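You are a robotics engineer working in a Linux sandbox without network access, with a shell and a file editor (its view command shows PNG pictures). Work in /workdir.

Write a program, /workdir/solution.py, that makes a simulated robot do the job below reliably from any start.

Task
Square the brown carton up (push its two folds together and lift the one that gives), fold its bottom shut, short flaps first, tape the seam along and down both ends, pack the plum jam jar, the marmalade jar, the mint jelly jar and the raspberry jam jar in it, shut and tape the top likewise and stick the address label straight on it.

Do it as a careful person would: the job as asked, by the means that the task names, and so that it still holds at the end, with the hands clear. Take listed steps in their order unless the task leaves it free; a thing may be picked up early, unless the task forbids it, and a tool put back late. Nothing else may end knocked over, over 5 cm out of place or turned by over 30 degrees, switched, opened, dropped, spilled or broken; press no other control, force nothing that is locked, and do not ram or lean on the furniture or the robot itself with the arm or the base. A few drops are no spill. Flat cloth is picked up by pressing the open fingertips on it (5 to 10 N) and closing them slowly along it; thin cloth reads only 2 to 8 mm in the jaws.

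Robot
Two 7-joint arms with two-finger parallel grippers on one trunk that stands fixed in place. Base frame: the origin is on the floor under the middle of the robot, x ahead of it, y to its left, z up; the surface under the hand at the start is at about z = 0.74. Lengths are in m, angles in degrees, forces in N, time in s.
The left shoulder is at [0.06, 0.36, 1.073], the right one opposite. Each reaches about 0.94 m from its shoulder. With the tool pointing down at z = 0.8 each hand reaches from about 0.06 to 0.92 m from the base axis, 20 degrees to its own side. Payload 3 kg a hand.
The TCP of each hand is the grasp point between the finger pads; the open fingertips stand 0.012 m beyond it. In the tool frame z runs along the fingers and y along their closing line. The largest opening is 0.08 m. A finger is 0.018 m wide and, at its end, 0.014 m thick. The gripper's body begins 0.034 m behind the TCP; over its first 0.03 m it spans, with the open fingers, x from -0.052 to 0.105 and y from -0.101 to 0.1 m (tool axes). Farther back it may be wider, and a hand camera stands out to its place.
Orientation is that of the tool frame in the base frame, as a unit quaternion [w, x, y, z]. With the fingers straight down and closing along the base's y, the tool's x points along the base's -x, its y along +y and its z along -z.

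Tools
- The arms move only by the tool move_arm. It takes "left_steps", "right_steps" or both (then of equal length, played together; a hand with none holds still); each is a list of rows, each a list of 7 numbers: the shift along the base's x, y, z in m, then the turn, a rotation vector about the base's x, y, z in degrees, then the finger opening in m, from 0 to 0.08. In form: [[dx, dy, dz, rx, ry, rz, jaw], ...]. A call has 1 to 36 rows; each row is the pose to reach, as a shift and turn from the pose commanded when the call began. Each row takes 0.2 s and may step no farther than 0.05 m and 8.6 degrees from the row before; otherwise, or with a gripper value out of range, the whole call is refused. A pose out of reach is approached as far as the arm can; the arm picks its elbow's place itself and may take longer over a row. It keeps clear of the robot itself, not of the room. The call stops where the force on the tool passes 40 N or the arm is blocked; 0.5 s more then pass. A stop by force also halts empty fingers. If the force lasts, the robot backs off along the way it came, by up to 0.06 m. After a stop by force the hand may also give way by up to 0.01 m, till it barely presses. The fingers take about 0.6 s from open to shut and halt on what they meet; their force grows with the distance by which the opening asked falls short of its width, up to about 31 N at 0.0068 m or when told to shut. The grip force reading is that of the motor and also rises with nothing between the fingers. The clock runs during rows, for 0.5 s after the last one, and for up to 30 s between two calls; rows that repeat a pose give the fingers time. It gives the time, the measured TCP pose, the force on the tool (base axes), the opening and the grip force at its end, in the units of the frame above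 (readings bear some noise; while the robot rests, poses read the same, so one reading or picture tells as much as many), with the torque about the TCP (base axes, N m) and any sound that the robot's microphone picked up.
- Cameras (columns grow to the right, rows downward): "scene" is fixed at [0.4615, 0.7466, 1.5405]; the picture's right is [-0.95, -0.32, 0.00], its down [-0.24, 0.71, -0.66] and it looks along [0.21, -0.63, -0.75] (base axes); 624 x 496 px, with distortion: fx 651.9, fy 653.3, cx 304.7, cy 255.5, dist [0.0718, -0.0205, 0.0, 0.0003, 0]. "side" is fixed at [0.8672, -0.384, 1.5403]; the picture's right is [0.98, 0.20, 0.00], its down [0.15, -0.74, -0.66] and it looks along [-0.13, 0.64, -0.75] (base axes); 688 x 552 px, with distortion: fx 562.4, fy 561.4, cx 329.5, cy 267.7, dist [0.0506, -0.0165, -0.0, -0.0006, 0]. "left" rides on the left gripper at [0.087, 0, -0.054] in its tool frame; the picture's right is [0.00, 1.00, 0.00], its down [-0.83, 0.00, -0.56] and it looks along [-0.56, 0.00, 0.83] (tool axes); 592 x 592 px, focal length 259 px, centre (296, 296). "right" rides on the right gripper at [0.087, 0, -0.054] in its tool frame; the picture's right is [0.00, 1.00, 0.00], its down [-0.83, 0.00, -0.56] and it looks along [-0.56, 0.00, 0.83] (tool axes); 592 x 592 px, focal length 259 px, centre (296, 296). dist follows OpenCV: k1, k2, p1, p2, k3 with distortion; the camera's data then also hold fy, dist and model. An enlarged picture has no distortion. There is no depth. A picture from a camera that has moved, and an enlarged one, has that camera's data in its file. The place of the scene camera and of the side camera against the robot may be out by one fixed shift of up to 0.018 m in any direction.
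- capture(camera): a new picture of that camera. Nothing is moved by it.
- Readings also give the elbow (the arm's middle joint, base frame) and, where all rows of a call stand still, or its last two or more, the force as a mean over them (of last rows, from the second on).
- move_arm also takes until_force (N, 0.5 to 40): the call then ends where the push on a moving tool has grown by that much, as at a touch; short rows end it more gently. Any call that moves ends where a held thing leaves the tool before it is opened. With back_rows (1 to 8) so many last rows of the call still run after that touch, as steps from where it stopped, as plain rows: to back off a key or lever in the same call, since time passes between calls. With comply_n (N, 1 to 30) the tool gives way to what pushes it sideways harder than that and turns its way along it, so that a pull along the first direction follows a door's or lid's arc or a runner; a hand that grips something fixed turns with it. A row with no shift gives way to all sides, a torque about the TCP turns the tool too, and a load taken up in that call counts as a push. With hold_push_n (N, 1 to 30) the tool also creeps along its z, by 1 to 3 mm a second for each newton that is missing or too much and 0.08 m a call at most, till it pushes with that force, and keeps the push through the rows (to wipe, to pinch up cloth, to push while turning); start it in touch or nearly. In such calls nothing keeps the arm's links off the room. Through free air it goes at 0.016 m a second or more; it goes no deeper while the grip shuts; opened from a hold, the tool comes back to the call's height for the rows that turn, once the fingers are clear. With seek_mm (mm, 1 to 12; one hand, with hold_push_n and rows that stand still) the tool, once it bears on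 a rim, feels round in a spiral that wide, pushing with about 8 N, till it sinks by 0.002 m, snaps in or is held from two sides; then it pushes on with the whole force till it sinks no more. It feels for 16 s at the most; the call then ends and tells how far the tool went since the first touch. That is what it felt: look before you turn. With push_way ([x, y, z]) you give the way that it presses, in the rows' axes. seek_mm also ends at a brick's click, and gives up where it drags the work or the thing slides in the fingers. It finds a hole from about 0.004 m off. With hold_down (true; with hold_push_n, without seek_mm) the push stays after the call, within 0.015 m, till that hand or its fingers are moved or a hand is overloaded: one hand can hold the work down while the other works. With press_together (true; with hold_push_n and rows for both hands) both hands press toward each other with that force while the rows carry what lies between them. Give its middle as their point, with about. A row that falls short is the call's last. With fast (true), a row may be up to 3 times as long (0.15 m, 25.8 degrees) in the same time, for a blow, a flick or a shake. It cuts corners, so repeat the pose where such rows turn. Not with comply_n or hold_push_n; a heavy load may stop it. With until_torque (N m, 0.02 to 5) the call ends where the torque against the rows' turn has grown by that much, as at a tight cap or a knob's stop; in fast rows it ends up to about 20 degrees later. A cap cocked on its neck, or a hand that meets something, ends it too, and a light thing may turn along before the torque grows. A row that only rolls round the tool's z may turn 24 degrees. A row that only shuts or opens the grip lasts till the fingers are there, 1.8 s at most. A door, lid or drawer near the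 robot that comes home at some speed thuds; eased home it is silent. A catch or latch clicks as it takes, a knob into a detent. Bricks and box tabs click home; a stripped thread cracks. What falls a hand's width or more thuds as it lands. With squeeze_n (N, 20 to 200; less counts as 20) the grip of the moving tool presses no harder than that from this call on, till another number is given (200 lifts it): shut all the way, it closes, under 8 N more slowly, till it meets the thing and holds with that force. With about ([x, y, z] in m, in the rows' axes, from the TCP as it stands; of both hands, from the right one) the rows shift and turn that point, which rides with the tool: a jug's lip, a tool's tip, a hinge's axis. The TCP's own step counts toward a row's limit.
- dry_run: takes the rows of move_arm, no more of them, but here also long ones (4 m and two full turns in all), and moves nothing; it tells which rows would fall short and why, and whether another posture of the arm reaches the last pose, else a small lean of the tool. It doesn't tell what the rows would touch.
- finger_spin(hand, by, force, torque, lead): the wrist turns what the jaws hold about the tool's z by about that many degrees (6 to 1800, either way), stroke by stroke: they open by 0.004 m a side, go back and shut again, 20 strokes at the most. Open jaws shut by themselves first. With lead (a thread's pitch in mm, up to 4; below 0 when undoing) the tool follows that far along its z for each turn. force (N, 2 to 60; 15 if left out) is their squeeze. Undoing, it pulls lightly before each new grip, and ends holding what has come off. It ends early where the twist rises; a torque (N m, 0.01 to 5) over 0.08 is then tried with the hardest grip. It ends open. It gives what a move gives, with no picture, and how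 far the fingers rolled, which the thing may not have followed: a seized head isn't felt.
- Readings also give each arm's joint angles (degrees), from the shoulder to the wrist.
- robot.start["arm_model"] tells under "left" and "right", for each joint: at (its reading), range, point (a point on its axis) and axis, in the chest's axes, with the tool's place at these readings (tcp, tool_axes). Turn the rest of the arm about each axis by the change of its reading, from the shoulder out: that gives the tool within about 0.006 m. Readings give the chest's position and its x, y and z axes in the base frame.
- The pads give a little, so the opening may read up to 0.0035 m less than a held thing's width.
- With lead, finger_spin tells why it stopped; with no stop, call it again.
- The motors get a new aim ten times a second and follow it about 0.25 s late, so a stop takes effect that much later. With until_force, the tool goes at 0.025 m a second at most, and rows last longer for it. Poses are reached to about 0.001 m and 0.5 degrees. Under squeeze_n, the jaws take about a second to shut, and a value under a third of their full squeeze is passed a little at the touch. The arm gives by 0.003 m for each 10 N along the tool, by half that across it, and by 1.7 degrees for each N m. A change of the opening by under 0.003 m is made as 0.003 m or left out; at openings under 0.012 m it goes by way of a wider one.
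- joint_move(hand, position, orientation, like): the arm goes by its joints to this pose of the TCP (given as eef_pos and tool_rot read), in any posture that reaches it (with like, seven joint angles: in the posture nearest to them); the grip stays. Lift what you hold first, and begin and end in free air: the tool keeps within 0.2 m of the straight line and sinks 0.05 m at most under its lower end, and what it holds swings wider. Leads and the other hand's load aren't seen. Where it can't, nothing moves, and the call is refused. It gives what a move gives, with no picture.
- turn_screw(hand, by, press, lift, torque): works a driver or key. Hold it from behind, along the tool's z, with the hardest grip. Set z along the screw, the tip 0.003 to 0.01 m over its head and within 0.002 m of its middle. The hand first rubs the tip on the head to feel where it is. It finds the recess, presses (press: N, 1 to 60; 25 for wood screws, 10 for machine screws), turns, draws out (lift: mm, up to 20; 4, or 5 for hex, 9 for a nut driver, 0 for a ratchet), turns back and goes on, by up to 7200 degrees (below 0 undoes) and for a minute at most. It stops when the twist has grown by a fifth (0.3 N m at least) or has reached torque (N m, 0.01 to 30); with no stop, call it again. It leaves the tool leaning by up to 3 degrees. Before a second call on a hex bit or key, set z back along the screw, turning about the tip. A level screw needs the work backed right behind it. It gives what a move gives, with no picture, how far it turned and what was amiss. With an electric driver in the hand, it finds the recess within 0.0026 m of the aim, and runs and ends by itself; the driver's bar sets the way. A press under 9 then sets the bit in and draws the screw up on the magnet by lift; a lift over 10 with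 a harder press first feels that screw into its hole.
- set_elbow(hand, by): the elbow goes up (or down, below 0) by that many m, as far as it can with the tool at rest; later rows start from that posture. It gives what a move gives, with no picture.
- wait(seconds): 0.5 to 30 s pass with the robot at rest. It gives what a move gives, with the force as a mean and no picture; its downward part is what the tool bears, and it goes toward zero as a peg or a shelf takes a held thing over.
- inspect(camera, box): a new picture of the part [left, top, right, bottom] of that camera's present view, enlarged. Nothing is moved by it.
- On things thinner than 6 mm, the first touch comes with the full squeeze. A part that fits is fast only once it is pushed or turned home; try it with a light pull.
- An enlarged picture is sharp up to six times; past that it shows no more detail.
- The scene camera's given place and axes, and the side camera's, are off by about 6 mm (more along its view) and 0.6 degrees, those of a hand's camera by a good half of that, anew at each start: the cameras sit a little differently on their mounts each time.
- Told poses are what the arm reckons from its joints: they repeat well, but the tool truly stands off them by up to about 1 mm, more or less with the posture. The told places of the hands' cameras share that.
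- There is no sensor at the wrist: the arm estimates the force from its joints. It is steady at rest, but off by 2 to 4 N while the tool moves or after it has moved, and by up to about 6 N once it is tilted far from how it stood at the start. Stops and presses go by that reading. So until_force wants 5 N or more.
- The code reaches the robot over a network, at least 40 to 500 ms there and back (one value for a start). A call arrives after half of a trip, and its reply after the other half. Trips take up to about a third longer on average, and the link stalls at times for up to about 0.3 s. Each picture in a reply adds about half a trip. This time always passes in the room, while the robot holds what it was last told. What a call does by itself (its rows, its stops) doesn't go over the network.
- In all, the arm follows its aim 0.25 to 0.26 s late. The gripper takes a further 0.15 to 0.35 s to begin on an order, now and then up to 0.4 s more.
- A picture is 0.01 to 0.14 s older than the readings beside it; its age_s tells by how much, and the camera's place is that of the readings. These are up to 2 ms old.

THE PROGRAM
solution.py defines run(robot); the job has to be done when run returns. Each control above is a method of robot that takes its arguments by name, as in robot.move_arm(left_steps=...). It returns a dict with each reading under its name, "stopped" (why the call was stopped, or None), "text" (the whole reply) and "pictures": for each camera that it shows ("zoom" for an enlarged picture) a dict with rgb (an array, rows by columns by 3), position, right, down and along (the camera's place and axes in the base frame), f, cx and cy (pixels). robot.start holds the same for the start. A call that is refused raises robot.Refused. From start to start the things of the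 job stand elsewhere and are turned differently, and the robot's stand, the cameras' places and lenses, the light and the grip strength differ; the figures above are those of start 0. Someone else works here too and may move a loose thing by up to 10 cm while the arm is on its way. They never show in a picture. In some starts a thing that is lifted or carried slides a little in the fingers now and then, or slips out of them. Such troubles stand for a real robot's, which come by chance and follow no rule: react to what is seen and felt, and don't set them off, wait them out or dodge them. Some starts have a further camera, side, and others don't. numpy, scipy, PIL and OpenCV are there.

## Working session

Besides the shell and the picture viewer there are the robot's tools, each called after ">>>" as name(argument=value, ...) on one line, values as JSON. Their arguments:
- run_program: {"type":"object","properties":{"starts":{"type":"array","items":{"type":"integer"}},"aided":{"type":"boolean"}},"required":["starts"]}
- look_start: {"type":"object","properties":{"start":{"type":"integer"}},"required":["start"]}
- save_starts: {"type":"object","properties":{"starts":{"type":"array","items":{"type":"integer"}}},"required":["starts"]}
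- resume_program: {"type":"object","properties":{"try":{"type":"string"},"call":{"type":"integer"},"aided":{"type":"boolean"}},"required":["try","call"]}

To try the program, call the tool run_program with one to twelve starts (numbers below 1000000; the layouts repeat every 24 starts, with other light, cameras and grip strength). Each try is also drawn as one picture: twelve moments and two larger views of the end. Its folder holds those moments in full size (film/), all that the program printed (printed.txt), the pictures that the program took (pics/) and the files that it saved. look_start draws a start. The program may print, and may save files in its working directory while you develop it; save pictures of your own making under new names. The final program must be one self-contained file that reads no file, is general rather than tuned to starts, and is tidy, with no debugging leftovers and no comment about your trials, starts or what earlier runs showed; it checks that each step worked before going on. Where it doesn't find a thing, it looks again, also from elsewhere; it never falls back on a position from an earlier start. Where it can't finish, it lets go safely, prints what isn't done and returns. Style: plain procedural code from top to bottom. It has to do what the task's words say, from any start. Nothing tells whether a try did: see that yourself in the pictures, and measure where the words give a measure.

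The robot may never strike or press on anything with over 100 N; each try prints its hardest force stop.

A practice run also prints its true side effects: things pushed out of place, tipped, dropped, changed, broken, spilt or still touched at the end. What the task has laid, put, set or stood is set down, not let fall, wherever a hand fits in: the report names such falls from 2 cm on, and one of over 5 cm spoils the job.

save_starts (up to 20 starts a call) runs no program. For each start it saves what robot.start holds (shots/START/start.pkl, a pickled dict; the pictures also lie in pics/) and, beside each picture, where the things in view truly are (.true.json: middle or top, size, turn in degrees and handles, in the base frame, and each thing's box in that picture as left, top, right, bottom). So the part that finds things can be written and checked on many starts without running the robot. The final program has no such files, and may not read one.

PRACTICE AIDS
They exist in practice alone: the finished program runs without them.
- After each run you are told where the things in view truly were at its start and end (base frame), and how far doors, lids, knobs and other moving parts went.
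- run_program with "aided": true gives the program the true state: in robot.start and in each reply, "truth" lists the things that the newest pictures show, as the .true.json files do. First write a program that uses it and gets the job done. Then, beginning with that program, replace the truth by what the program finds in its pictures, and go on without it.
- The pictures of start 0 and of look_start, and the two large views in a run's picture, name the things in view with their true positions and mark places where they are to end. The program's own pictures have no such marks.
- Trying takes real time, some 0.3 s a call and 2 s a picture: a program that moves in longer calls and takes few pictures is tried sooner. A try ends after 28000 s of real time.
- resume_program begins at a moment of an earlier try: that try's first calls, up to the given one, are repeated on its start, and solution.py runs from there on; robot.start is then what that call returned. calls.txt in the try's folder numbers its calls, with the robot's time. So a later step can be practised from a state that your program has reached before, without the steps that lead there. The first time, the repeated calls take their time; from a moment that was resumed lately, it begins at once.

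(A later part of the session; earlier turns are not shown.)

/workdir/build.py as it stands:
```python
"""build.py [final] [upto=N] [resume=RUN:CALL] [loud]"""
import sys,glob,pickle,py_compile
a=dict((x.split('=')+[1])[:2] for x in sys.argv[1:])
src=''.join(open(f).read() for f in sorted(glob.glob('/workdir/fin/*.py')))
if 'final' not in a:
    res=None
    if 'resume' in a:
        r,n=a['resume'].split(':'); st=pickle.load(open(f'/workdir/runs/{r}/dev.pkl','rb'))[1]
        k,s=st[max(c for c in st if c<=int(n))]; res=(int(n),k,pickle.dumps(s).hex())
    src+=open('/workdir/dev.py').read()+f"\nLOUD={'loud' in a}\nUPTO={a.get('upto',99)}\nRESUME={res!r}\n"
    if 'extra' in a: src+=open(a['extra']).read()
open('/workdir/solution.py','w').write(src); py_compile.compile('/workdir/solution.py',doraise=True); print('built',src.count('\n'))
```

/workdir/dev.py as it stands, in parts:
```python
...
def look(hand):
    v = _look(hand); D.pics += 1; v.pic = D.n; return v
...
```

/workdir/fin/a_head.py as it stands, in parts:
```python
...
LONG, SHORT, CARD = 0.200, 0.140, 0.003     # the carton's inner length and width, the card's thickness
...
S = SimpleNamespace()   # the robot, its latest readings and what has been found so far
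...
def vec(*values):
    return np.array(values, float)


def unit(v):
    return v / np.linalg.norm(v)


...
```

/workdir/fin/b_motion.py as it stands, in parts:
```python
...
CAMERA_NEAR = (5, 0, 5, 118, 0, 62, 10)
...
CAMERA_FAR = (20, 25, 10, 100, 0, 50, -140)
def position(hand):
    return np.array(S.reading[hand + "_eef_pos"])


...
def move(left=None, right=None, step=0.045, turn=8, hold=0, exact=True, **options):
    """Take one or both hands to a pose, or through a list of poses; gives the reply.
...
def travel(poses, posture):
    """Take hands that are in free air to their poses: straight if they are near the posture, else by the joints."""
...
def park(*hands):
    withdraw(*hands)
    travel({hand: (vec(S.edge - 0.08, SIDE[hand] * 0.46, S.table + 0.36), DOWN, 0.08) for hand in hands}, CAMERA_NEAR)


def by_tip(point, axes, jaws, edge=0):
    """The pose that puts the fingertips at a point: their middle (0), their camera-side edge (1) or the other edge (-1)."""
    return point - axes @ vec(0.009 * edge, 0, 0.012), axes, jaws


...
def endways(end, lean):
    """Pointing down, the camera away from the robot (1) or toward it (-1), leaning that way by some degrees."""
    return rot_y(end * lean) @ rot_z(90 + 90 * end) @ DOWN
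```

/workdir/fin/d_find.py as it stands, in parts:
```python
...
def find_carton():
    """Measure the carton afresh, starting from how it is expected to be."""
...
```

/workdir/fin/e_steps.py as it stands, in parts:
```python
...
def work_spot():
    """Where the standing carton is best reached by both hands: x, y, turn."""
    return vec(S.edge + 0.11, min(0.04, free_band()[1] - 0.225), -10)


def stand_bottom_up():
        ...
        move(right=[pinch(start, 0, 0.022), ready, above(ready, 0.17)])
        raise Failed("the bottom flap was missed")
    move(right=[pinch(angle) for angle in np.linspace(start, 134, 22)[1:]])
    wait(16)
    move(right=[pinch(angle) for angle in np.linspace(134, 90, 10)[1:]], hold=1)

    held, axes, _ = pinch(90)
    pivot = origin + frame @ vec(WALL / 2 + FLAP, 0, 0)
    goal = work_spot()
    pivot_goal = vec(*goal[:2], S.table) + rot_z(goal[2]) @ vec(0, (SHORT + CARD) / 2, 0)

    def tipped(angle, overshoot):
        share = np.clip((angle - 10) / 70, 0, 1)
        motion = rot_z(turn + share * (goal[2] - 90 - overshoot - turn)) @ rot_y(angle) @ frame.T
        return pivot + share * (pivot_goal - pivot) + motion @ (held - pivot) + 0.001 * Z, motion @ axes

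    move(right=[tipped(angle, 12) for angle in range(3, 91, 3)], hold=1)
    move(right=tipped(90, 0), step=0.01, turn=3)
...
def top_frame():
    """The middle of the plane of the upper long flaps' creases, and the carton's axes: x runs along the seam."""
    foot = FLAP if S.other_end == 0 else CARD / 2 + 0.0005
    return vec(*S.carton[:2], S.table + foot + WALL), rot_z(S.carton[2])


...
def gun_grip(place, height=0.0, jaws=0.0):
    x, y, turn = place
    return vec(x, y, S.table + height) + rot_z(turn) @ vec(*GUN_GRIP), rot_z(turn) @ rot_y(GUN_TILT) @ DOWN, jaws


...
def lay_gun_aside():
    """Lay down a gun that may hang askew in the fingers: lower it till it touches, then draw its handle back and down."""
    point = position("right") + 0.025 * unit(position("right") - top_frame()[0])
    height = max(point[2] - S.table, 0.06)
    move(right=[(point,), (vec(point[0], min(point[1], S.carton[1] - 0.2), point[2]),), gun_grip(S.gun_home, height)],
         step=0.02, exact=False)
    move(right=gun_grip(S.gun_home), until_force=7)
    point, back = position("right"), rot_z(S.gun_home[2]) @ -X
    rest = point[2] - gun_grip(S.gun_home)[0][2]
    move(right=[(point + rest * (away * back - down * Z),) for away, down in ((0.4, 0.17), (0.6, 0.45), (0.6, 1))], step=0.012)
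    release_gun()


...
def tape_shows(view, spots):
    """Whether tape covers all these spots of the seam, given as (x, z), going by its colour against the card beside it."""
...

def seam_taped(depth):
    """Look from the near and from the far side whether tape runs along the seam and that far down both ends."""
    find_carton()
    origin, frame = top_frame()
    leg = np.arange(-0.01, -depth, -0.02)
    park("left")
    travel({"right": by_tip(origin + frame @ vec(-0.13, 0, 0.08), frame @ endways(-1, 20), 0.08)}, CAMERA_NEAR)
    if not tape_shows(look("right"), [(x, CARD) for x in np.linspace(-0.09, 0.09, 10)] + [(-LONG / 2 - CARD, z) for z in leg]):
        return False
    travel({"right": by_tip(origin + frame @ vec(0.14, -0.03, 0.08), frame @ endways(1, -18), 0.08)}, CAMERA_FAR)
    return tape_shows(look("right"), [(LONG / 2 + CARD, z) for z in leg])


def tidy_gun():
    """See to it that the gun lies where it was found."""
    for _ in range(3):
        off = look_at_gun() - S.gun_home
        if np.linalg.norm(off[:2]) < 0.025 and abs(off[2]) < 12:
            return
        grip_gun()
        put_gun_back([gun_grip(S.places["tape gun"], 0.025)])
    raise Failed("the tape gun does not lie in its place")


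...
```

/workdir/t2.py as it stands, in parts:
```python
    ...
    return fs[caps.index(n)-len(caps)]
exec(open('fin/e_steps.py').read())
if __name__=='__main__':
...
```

```bash
cd /workdir; for r in 0 18 3 9; do grep -h "FIT standing\|stand_bottom_up" runs/073_start$r/log.txt | head -14 | cut -c1-170 | tail -9; echo; done; grep -h "FIT" runs/055_start17/log.txt | cut -c1-190 | tail -16
```

```text
[59 111s] stand_bottom_up:789 r[ 0.509 -0.133  0.779] F[ 1 -1 -4] w0.0222
[60 113s] stand_bottom_up:790 r[ 0.508 -0.133  0.779] F[ 1 -1 -4] w0.0033 g31
[61 114s] stand_bottom_up:794 r[ 0.51  -0.035  0.791] F[ 2 -2 -4] w0.0033 g31
[63 136s] stand_bottom_up:796 r[ 0.51  -0.08   0.809] F[ 2 -2 -3] w0.0033 g31
[64 138s] stand_bottom_up:808 r[0.539 0.083 0.955] F[ 0 -1 -2] w0.0033 g31
[65 145s] stand_bottom_up:809 r[0.547 0.059 0.954] F[ 0 -1 -2] w0.0033 g31
[66 147s] stand_bottom_up:810 r[0.547 0.059 0.955] F[ 0 -1 -2] w0.0303
[71 156s] FIT standing [0.646 0.046] [-4. 84.  1.  1. -2.  2.] 0.94 T[0.658 0.117 0.859] y176.0 t90 in[0.653, 0.045, 0.901] bbf=0 btf=0 bw=96 fbf=0 ftf=1 lbf=0 lw=84 rbf=
[80 178s] FIT standing [0.645 0.046] [ -4.  84.   0.   1. -51. -51.] 0.96 T[0.656 0.117 0.859] y176.0 t90 in[0.651, 0.045, 0.901] bbf=-52 btf=0 bw=96 fbf=-51 ftf=0 lbf=0 

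[67 111s] stand_bottom_up:789 r[ 0.511 -0.101  0.779] F[-1  3  0] w0.0221
[68 113s] stand_bottom_up:790 r[ 0.511 -0.101  0.779] F[-1  4  0] w0.0034 g31
[69 114s] stand_bottom_up:794 r[ 0.516 -0.003  0.791] F[0 3 0] w0.0034 g32
[71 136s] stand_bottom_up:796 r[ 0.514 -0.049  0.808] F[-3  4  0] w0.0034 g32
[72 138s] stand_bottom_up:808 r[0.545 0.085 0.955] F[ 1  2 -1] w0.0034 g31
[73 145s] stand_bottom_up:809 r[0.553 0.061 0.954] F[ 1  1 -2] w0.0034 g32
[74 146s] stand_bottom_up:810 r[0.553 0.061 0.954] F[ 1  1 -1] w0.0302
[80 157s] FIT standing [0.653 0.049] [-3. 84.  1.  1. -2.  2.] 0.96 T[0.664 0.119 0.859] y176.0 t90 in[0.66, 0.048, 0.901] bbf=0 btf=0 bw=96 fbf=1 ftf=1 lbf=0 lw=84 rbf=-
[89 177s] FIT standing [0.653 0.049] [ -3.  84.   0.   1. -52. -52.] 0.96 T[0.664 0.12  0.859] y176.0 t90 in[0.659, 0.048, 0.901] bbf=-52 btf=0 bw=96 fbf=-52 ftf=1 lbf=0 

[59 110s] stand_bottom_up:790 r[ 0.51  -0.093  0.777] F[ 0  4 -2] w0.0034 g34
[60 112s] stand_bottom_up:794 r[0.508 0.006 0.791] F[2 3 1] w0.0034 g34
[62 134s] stand_bottom_up:796 r[ 0.509 -0.039  0.808] F[ 0  5 -2] w0.0034 g34
[63 136s] stand_bottom_up:808 r[0.537 0.085 0.954] F[-1  0 -2] w0.0034 g34
[64 143s] stand_bottom_up:809 r[0.544 0.061 0.954] F[-1  1 -2] w0.0034 g34
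[65 145s] stand_bottom_up:810 r[0.544 0.061 0.954] F[-1  1 -1] w0.0302
[70 153s] FIT standing [0.644 0.047] [-4. 84.  1.  1. -3.  1.] 0.87 T[0.656 0.118 0.859] y176.0 t90 in[0.651, 0.047, 0.901] bbf=0 btf=0 bw=96 fbf=0 ftf=1 lbf=0 lw=84 rbf=
[79 174s] FIT standing [0.644 0.047] [ -3.  83.   1.   0. -51. -52.] 0.96 T[0.656 0.118 0.859] y176.0 t90 in[0.651, 0.046, 0.901] bbf=-52 btf=0 bw=96 fbf=-51 ftf=0 lbf=0 
[90 198s] FIT standing [0.642 0.046] [ -5.  87.  61.   0. -51. -52.] 0.95 T[0.652 0.117 0.859] y174.0 t90 in[0.645, 0.045, 0.901] bbf=-52 btf=2 bw=93 fbf=-51 ftf=-0 lbf=6

[80 150s] stand_bottom_up:790 r[ 0.507 -0.094  0.78 ] F[ 0  2 -1] w0.0032 g42
[81 151s] stand_bottom_up:794 r[0.511 0.004 0.792] F[2 2 2] w0.0032 g43
[83 173s] stand_bottom_up:796 r[ 0.509 -0.042  0.809] F[1 0 0] w0.0032 g43
[84 175s] stand_bottom_up:808 r[0.54  0.073 0.955] F[1 0 2] w0.0032 g43
[85 182s] stand_bottom_up:809 r[0.548 0.049 0.955] F[-1  1  0] w0.0032 g43
[86 183s] stand_bottom_up:810 r[0.548 0.049 0.955] F[0 1 0] w0.0304
[92 195s] FIT standing [0.646 0.037] [-4. 84.  0.  1. -4.  1.] 0.95 T[0.66  0.107 0.859] y176.0 t90 in[0.655, 0.036, 0.901] bbf=0 btf=0 bw=96 fbf=0 ftf=1 lbf=0 lw=84 rbf=
[101 214s] FIT standing [0.646 0.037] [ -4.  84.   1.   1. -51. -51.] 0.96 T[0.659 0.108 0.859] y176.0 t90 in[0.654, 0.036, 0.901] bbf=-52 btf=0 bw=96 fbf=-52 ftf=1 lbf=0
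[112 239s] FIT standing [0.645 0.036] [ -8.  87.  63.   1. -51. -52.] 0.95 T[0.658 0.106 0.859] y172.0 t90 in[0.649, 0.035, 0.901] bbf=-52 btf=0 bw=93 fbf=-51 ftf=0 lbf=6

[36 55s] FIT lying [0.607 0.05 ] [-3.  4.  4. -1.  4.  1.] 0.93 T[0.607 0.051 0.742] y-93.0 t0 in[0.565, 0.053, 0.813] bbf=0 btf=0 bw=178 fbf=0 ftf=0 lbf=0 ltf=0 lw=2 rbf=-0 rtf=-0 rw=2
[50 95s] FIT lying [0.608 0.048] [-3. 35.  1.  1.  2. -1.] 0.94 T[0.608 0.049 0.742] y-93.0 t0 in[0.566, 0.051, 0.813] bbf=0 btf=0 bw=145 lbf=0 ltf=0 lw=35 rbf=-0 rtf=-0 rw=35
[67 149s] FIT standing [0.647 0.049] [-4. 84.  1.  1.  3.  2.] 0.93 T[0.659 0.12  0.859] y176.0 t90 in[0.654, 0.048, 0.901] bbf=0 btf=0 bw=96 fbf=1 ftf=1 lbf=0 lw=84 rbf=-0 rw=84
[75 169s] FIT standing [0.646 0.048] [ -3.  84.   1.   1. -52. -51.] 0.93 T[0.658 0.119 0.859] y176.0 t90 in[0.654, 0.048, 0.901] bbf=-52 btf=-0 bw=96 fbf=-52 ftf=1 lbf=0 lw=84 rbf=-0 rw=84
[85 191s] FIT standing [0.646 0.046] [ -4.  87.  67.   1. -51. -51.] 0.94 T[0.655 0.117 0.859] y175.0 t90 in[0.649, 0.046, 0.901] bbf=-52 btf=2 bw=93 fbf=-51 ftf=-0 lbf=66 lw=87 rbf=-0 rw=87
[95 216s] FIT standing [0.646 0.048] [ -5.  87.  65. 100. -51. -51.] 0.99 T[0.655 0.119 0.859] y175.0 t90 in[0.649, 0.048, 0.901] bbf=-52 btf=-0 bw=93 fbf=-51 ftf=0 lbf=66 lw=87 rbf=65 rw=87
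[109 254s] FIT standing [0.646 0.05 ] [ -5.  87. 116. 116.  54. 133.] 0.8 T[0.656 0.121 0.859] y175.0 t90 in[0.649, 0.05, 0.901] bbf=53 btf=0 bw=93 fbf=52 ftf=0 lbf=89 lw=87 rbf=89 rw=87
[149 336s] FIT standing [0.653 0.051] [ -3.  87.  82.  83. 128. 127.] 0.87 T[0.659 0.124 0.859] y177.0 t90 in[0.656, 0.052, 0.901] bbf=90 btf=0 bw=93 fbf=90 ftf=1 lbf=90 lw=87 rbf=90 rw=87
[161 366s] FIT on end [0.647 0.039] [-3. 93. -0. -1.  1.  0.] 0.91 T[0.651 0.111 0.844] y-93.0 t93 in[0.688, 0.037, 0.84] bbf=90 btf=0 bw=93 fbf=90 ftf=1 lbf=90 rbf=90 rtf=0 rw=87
[172 391s] FIT standing [0.635 0.041] [-10.  92.   1.   2.  -2.  -1.] 0.95 T[0.645 0.112 0.79 ] y-10.0 t90 in[0.632, 0.042, 0.748] btf=-0 bw=93 fbf=90 ftf=1 ltf=0 lw=87 rtf=-0 rw=87
[180 409s] FIT standing [0.635 0.041] [-10.  93.   1.   2. -51. -51.] 0.94 T[0.644 0.112 0.79 ] y-10.0 t90 in[0.631, 0.041, 0.748] bbf=90 btf=-52 bw=93 ftf=-51 ltf=0 lw=87 rtf=-0 rw=87
[194 444s] FIT standing [0.636 0.037] [-13.  93. -58. -55. -11. -50.] 0.95 T[0.649 0.108 0.79 ] y-13.0 t90 in[0.633, 0.038, 0.748] bbf=90 btf=-52 bw=93 ftf=-51 ltf=-56 lw=87 rtf=-61 rw=87
[214 475s] FIT standing [0.636 0.038] [-13.  93. -58. -55. -11. -51.] 0.93 T[0.649 0.108 0.79 ] y-13.0 t90 in[0.633, 0.038, 0.748] btf=-52 bw=93 fbf=90 ftf=-51 ltf=-56 lw=87 rtf=-61 rw=87
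[234 508s] FIT standing [0.636 0.038] [-13.  93. -58. -55. -51. -51.] 0.96 T[0.649 0.108 0.79 ] y-13.0 t90 in[0.633, 0.038, 0.748] btf=-52 bw=93 fbf=90 ftf=-51 ltf=-56 lw=87 rtf=-61 rw=87
[254 541s] FIT standing [0.636 0.037] [-13.  93. -58. -55. -11. -51.] 0.95 T[0.649 0.108 0.79 ] y-13.0 t90 in[0.633, 0.038, 0.748] btf=-52 bw=93 fbf=90 ftf=-51 ltf=-56 lw=87 rtf=-61 rw=87
[274 576s] FIT standing [0.636 0.037] [-13.  93. -58. -55. -50. -51.] 0.98 T[0.649 0.108 0.79 ] y-13.0 t90 in[0.633, 0.038, 0.748] btf=-52 bw=93 fbf=90 ftf=-51 ltf=-56 lw=87 rtf=-61 rw=87
```

```bash
cd /workdir; python3 - <<'E'
s=open('fin/e_steps.py').read()
old=s[s.index("def seam_taped(depth):"):s.index("def tidy_gun():")]
new='''def seam_taped(depth):
    """Look from above and from both ends whether tape runs along the seam and that far down the ends."""
    if not tape_shows(find_carton()[0], [(x, CARD) for x in np.linspace(-0.09, 0.09, 10)]):
        return False
    origin, frame = top_frame()
    park("left")
    for end, place, lean, posture in ((-1, vec(-0.13, 0, 0.08), 20, CAMERA_NEAR), (1, vec(0.14, -0.03, 0.08), -18, CAMERA_FAR)):
        travel({"right": by_tip(origin + frame @ place, frame @ endways(end, lean), 0.08)}, posture)
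        if not tape_shows(look("right"), [(end * (LONG / 2 + CARD), z) for z in np.arange(-0.01, -depth, -0.02)]):
            return False
    return True


'''
s=s.replace(old,new)
old=s[s.index("    point = position(\"right\") + 0.025 * unit("):s.index("    move(right=gun_grip(S.gun_home), until_force=7)")]
new='''    move(right=(position("right") + 0.025 * unit(position("right") - top_frame()[0]),), step=0.02, exact=False)
    x, y, z = position("right")
    move(right=[(vec(x, min(y, S.carton[1] - 0.2), z),), gun_grip(S.gun_home, max(z - S.table, 0.06))], step=0.02)
'''
s=s.replace(old,new)
s=s.replace("""    goal = work_spot()
    pivot_goal""","""    goal = work_spot() - (0.004, 0, 5)
    pivot_goal""")
open('fin/e_steps.py','w').write(s)
E
python3 build.py
```

```text
built 1544
```

>>> run_program(starts=[0,3,9,6], aided=true)

```text
start 0: the program ran to its end; ended at 947 s after 417 calls; force stops 0; side effects: none; picture: runs/074_start0/film.png
truly, at the start (base frame, m): brown carton middle [0.713, 0.109, 0.742], turned -85.0 degrees; plum jam jar middle [0.622, 0.318, 0.773], turned -85.0 degrees; brown carton inside top [0.671, 0.106, 0.813], turned -85.0 degrees; marmalade jar middle [0.598, 0.4, 0.773], turned -72.0 degrees; mint jelly jar middle [0.708, 0.29, 0.773], turned -81.0 degrees; raspberry jam jar middle [0.717, 0.438, 0.773], turned -62.0 degrees; address label middle [0.828, 0.37, 0.815], turned -121.0 degrees; brown carton back bottom flap middle [0.642, -0.037, 0.751], turned to 0.0 degrees (shut 90.0, open 0.0); brown carton right bottom flap middle [0.648, -0.067, 0.744], turned to -0.0 degrees (shut 90.0, open 0.0); brown carton back wall middle [0.725, -0.03, 0.751], turned to 178.0 degrees (shut 90.0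, open 0.0); brown carton right wall middle [0.728, -0.06, 0.744], turned to 2.0 degrees (shut 90.0, open 0.0); brown carton front bottom flap middle [0.63, 0.102, 0.742], turned to 0.0 degrees (shut 90.0, open 0.0); brown carton left bottom flap middle [0.631, 0.132, 0.748], turned to 0.0 degrees (shut 90.0, open 0.0); brown carton left wall middle [0.711, 0.139, 0.748], turned to 2.0 degrees (shut 90.0, open 0.0); brown carton back top flap middle [0.809, -0.023, 0.751], turned to 0.0 degrees (shut 90.0, open 0.0); brown carton right top flap middle [0.807, -0.053, 0.744], turned to -0.0 degrees (shut 90.0, open 0.0)
truly, at the end (base frame, m): brown carton middle [0.643, 0.115, 0.79], turned -10.0 degrees; plum jam jar middle [0.675, 0.004, 0.781], turned -105.0 degrees; brown carton inside top [0.632, 0.044, 0.748], turned -10.0 degrees; marmalade jar middle [0.583, 0.02, 0.781], turned -72.0 degrees; mint jelly jar middle [0.688, 0.067, 0.781], turned -60.0 degrees; raspberry jam jar middle [0.593, 0.083, 0.781], turned -40.0 degrees; address label middle [0.64, 0.078, 0.84], turned -99.0 degrees
truly, parts that move: brown carton back bottom flap turns from 90 (shut) to 0 (open) degrees: 0 at the start, -88.8 to 90.4 on the way, 90 at the end; brown carton right bottom flap turns from 90 (shut) to 0 (open) degrees: -0 at the start, -0.3 to 111.7 on the way, 89.7 at the end; brown carton back wall turns from 90 (shut) to 0 (open) degrees: 178 at the start, 46.3 to 178 on the way, 92.8 at the end; brown carton right wall turns from 90 (shut) to 0 (open) degrees: 2 at the start, 2 to 133.7 on the way, 87.2 at the end; brown carton front bottom flap turns from 90 (shut) to 0 (open) degrees: 0 at the start, -89.2 to 90.3 on the way, 90 at the end; brown carton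 left bottom flap turns from 90 (shut) to 0 (open) degrees: 0 at the start, 0 to 112 on the way, 89.7 at the end; brown carton left wall turns from 90 (shut) to 0 (open) degrees: 2 at the start, 2 to 133.7 on the way, 87.2 at the end; brown carton back top flap turns from 90 (shut) to 0 (open) degrees: 0 at the start, -88.5 to 90.4 on the way, 90.2 at the end
[129] tape_far_end:1065 stopped in row 17 (right hand): the held thing left the tool; the commanded pose is now the measured one
Trouble while taping the bottom: stopped in row 17 (right hand): the held thing left the tool; the commanded pose is now the measured one.
[417 947s] END

start 3: the program ran to its end; ended at 881 s after 399 calls; force stops 0; side effects: none; picture: runs/074_start3/film.png
truly, at the start (base frame, m): brown carton middle [0.682, 0.103, 0.742], turned -74.0 degrees; plum jam jar middle [0.618, 0.312, 0.773], turned -108.0 degrees; brown carton inside top [0.642, 0.092, 0.813], turned -74.0 degrees; marmalade jar middle [0.609, 0.399, 0.773], turned -85.0 degrees; mint jelly jar middle [0.709, 0.314, 0.773], turned -79.0 degrees; raspberry jam jar middle [0.691, 0.453, 0.773], turned -53.0 degrees; address label middle [0.822, 0.39, 0.815], turned -77.0 degrees; brown carton left bottom flap middle [0.597, 0.11, 0.748], turned to 0.0 degrees (shut 90.0, open 0.0); brown carton front bottom flap middle [0.602, 0.08, 0.742], turned to 0.0 degrees (shut 90.0, open 0.0); pressing block middle [0.28, 0.64, 0.758], turned 0.0 degrees; brown carton back bottom flap middle [0.64, -0.054, 0.751], turned to 0.0 degrees (shut 90.0, open 0.0); brown carton right bottom flap middle [0.652, -0.082, 0.744], turned to -0.0 degrees (shut 90.0, open 0.0); pressing block middle [0.195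, 0.65, 0.758], turned 0.0 degrees; brown carton left wall middle [0.674, 0.132, 0.748], turned to 2.0 degrees (shut 90.0, open 0.0)
truly, at the end (base frame, m): brown carton middle [0.638, 0.114, 0.79], turned -8.0 degrees; plum jam jar middle [0.674, 0.005, 0.781], turned -144.0 degrees; brown carton inside top [0.628, 0.043, 0.748], turned -8.0 degrees; marmalade jar middle [0.579, 0.017, 0.781], turned -84.0 degrees; mint jelly jar middle [0.683, 0.065, 0.781], turned -51.0 degrees; raspberry jam jar middle [0.587, 0.079, 0.781], turned -31.0 degrees; address label middle [0.636, 0.075, 0.84], turned -98.0 degrees; pressing block middle [0.28, 0.64, 0.758], turned 0.0 degrees
truly, parts that move: brown carton left bottom flap turns from 90 (shut) to 0 (open) degrees: 0 at the start, -0.1 to 111.9 on the way, 89.7 at the end; brown carton front bottom flap turns from 90 (shut) to 0 (open) degrees: 0 at the start, -88.6 to 90.3 on the way, 90 at the end; brown carton back bottom flap turns from 90 (shut) to 0 (open) degrees: 0 at the start, -89.2 to 90.4 on the way, 90 at the end; brown carton right bottom flap turns from 90 (shut) to 0 (open) degrees: -0 at the start, -0.6 to 110.7 on the way, 89.7 at the end; brown carton left wall turns from 90 (shut) to 0 (open) degrees: 2 at the start, 2 to 134 on the way, 88 at the end; brown carton left top flap turns from 90 (shut) to 0 (open) degrees: 0 at the start, -96 to 98.9 on the way, 89.9 at the end; brown carton front top flap turns from 90 (shut) to 0 (open) degrees: 0 at the start, -88.6 to 90.3 on the way, 90.2 at the end; brown carton right wall turns from 90 (shut) to 0 (open) degrees: 2 at the start, 2 to 134 on the way, 88 at the end
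[399 881s] END

start 9: the program ran to its end; ended at 893 s after 429 calls; force stops 1, the hardest at 40 N; side effects: none; picture: runs/074_start9/film.png
truly, at the start (base frame, m): brown carton middle [0.722, 0.077, 0.742], turned -115.0 degrees; plum jam jar middle [0.604, 0.278, 0.773], turned -78.0 degrees; brown carton inside top [0.684, 0.095, 0.813], turned -115.0 degrees; marmalade jar middle [0.603, 0.444, 0.773], turned -76.0 degrees; mint jelly jar middle [0.722, 0.281, 0.773], turned -62.0 degrees; raspberry jam jar middle [0.689, 0.403, 0.773], turned -38.0 degrees; address label middle [0.832, 0.362, 0.815], turned -112.0 degrees; brown carton back wall middle [0.663, -0.05, 0.751], turned to 178.0 degrees (shut 90.0, open 0.0); brown carton back bottom flap middle [0.587, -0.015, 0.751], turned to 0.0 degrees (shut 90.0, open 0.0); brown carton right wall middle [0.65, -0.077, 0.744], turned to 2.0 degrees (shut 90.0, open 0.0); brown carton right bottom flap middle [0.578, -0.044, 0.744], turned to -0.0 degrees (shut 90.0, open 0.0); brown carton back top flap middle [0.739, -0.085, 0.751], turned to 0.0 degrees (shut 90.0, open 0.0); brown carton right top flap middle [0.723, -0.111, 0.744], turned to -0.0 degrees (shut 90.0, open 0.0); brown carton front bottom flap middle [0.646, 0.112, 0.742], turned to 0.0 degrees (shut 90.0, open 0.0); brown carton left wall middle [0.734, 0.105, 0.748], turned to 2.0 degrees (shut 90.0, open 0.0); brown carton left bottom flap middle [0.662, 0.138, 0.748], turned to 0.0 degrees (shut 90.0, open 0.0)
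truly, at the end (base frame, m): brown carton middle [0.643, 0.101, 0.79], turned -8.0 degrees; plum jam jar middle [0.678, -0.007, 0.781], turned -76.0 degrees; brown carton inside top [0.633, 0.03, 0.748], turned -8.0 degrees; marmalade jar middle [0.581, 0.006, 0.781], turned -70.0 degrees; mint jelly jar middle [0.686, 0.053, 0.781], turned -40.0 degrees; raspberry jam jar middle [0.589, 0.067, 0.781], turned -16.0 degrees; address label middle [0.641, 0.064, 0.84], turned -98.0 degrees; pressing block middle [0.28, 0.64, 0.758], turned 0.0 degrees
truly, parts that move: brown carton back wall turns from 90 (shut) to 0 (open) degrees: 178 at the start, 46 to 178 on the way, 91.6 at the end; brown carton back bottom flap turns from 90 (shut) to 0 (open) degrees: 0 at the start, -89.6 to 90.4 on the way, 90 at the end; brown carton right wall turns from 90 (shut) to 0 (open) degrees: 2 at the start, 2 to 134 on the way, 88.4 at the end; brown carton right bottom flap turns from 90 (shut) to 0 (open) degrees: -0 at the start, -0.3 to 111.9 on the way, 89.7 at the end; brown carton back top flap turns from 90 (shut) to 0 (open) degrees: 0 at the start, -90.1 to 90.3 on the way, 90.2 at the end; brown carton right top flap turns from 90 (shut) to 0 (open) degrees: -0 at the start, -105.2 to 99.3 on the way, 89.9 at the end; brown carton front bottom flap turns from 90 (shut) to 0 (open) degrees: 0 at the start, -89.4 to 90.4 on the way, 90 at the end; brown carton left wall turns from 90 (shut) to 0 (open) degrees: 2 at the start, 2 to 134 on the way, 88.4 at the end
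[395] stick_label:1376 stopped in row 6 (left hand): the force on the tool passed its limit at 40 N (the readings are from after the stop); the commanded pose is n
Trouble while sticking the label on: stopped in row 6 (left hand): the force on the tool passed its limit at 40 N (the readings are from after the stop); the commanded pose is now the measured one.
[429 893s] END

start 6: the program ran to its end; ended at 1063 s after 442 calls; force stops 0; side effects: none; picture: runs/074_start6/film.png
truly, at the start (base frame, m): brown carton middle [0.689, 0.123, 0.742], turned -63.0 degrees; plum jam jar middle [0.601, 0.315, 0.773], turned -106.0 degrees; brown carton inside top [0.652, 0.104, 0.813], turned -63.0 degrees; marmalade jar middle [0.599, 0.412, 0.773], turned -81.0 degrees; mint jelly jar middle [0.708, 0.313, 0.773], turned -93.0 degrees; raspberry jam jar middle [0.721, 0.408, 0.773], turned -64.0 degrees; address label middle [0.83, 0.325, 0.815], turned -56.0 degrees; pressing block middle [0.28, 0.64, 0.758], turned 0.0 degrees; brown carton left bottom flap middle [0.604, 0.113, 0.748], turned to 0.0 degrees (shut 90.0, open 0.0); brown carton front bottom flap middle [0.615, 0.084, 0.742], turned to 0.0 degrees (shut 90.0, open 0.0); brown carton back bottom flap middle [0.679, -0.04, 0.751], turned to 0.0 degrees (shut 90.0, open 0.0); pressing block middle [0.195, 0.65, 0.758], turned 0.0 degrees; brown carton right bottom flap middle [0.696, -0.065, 0.744], turned to -0.0 degrees (shut 90.0, open 0.0); brown carton left wall middle [0.675, 0.15, 0.748], turned to 2.0 degrees (shut 90.0, open 0.0); brown carton back wall middle [0.753, -0.001, 0.751], turned to 178.0 degrees (shut 90.0, open 0.0); basket hoop middle [0.285, 0.81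, 0.75], turned 0.0 degrees
truly, at the end (base frame, m): brown carton middle [0.652, 0.111, 0.79], turned -12.0 degrees; plum jam jar middle [0.679, 0.0, 0.781], turned -109.0 degrees; brown carton inside top [0.637, 0.041, 0.748], turned -12.0 degrees; marmalade jar middle [0.585, 0.02, 0.781], turned -83.0 degrees; mint jelly jar middle [0.69, 0.059, 0.781], turned -75.0 degrees; raspberry jam jar middle [0.598, 0.079, 0.781], turned -39.0 degrees; address label middle [0.83, 0.325, 0.815], turned -56.0 degrees; pressing block middle [0.28, 0.64, 0.758], turned 0.0 degrees; red tape gun middle [0.694, -0.286, 0.786], turned -37.0 degrees
truly, parts that move: brown carton left bottom flap turns from 90 (shut) to 0 (open) degrees: 0 at the start, 0 to 114.4 on the way, 89.7 at the end; brown carton front bottom flap turns from 90 (shut) to 0 (open) degrees: 0 at the start, -90.8 to 90.3 on the way, 90 at the end; brown carton back bottom flap turns from 90 (shut) to 0 (open) degrees: 0 at the start, -88.2 to 90.4 on the way, 90 at the end; brown carton right bottom flap turns from 90 (shut) to 0 (open) degrees: -0 at the start, -0.4 to 113.2 on the way, 89.8 at the end; brown carton left wall turns from 90 (shut) to 0 (open) degrees: 2 at the start, 2 to 133.5 on the way, 88.5 at the end; brown carton back wall turns from 90 (shut) to 0 (open) degrees: 178 at the start, 46.5 to 178 on the way, 91.5 at the end; brown carton left top flap turns from 90 (shut) to 0 (open) degrees: 0 at the start, -95.5 to 101 on the way, 88 at the end; brown carton front top flap turns from 90 (shut) to 0 (open) degrees: 0 at the start, -89.8 to 90.3 on the way, 52.4 at the end
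[315] tape_far_end:1065 stopped in row 9 (right hand): the held thing left the tool; the commanded pose is now the measured one
Trouble while taping the top: stopped in row 9 (right hand): the held thing left the tool; the commanded pose is now the measured one.
Trouble while taping the top: the tape gun is nowhere to be seen.
Trouble while taping the top: the tape gun is nowhere to be seen.
Trouble while taping the top: the tape gun is nowhere to be seen.
Trouble while taping the top: the tape gun is nowhere to be seen.
Trouble while taping the top: the tape gun is nowhere to be seen.
Not done: taping the top, sticking the label on
[442 1063s] END
```

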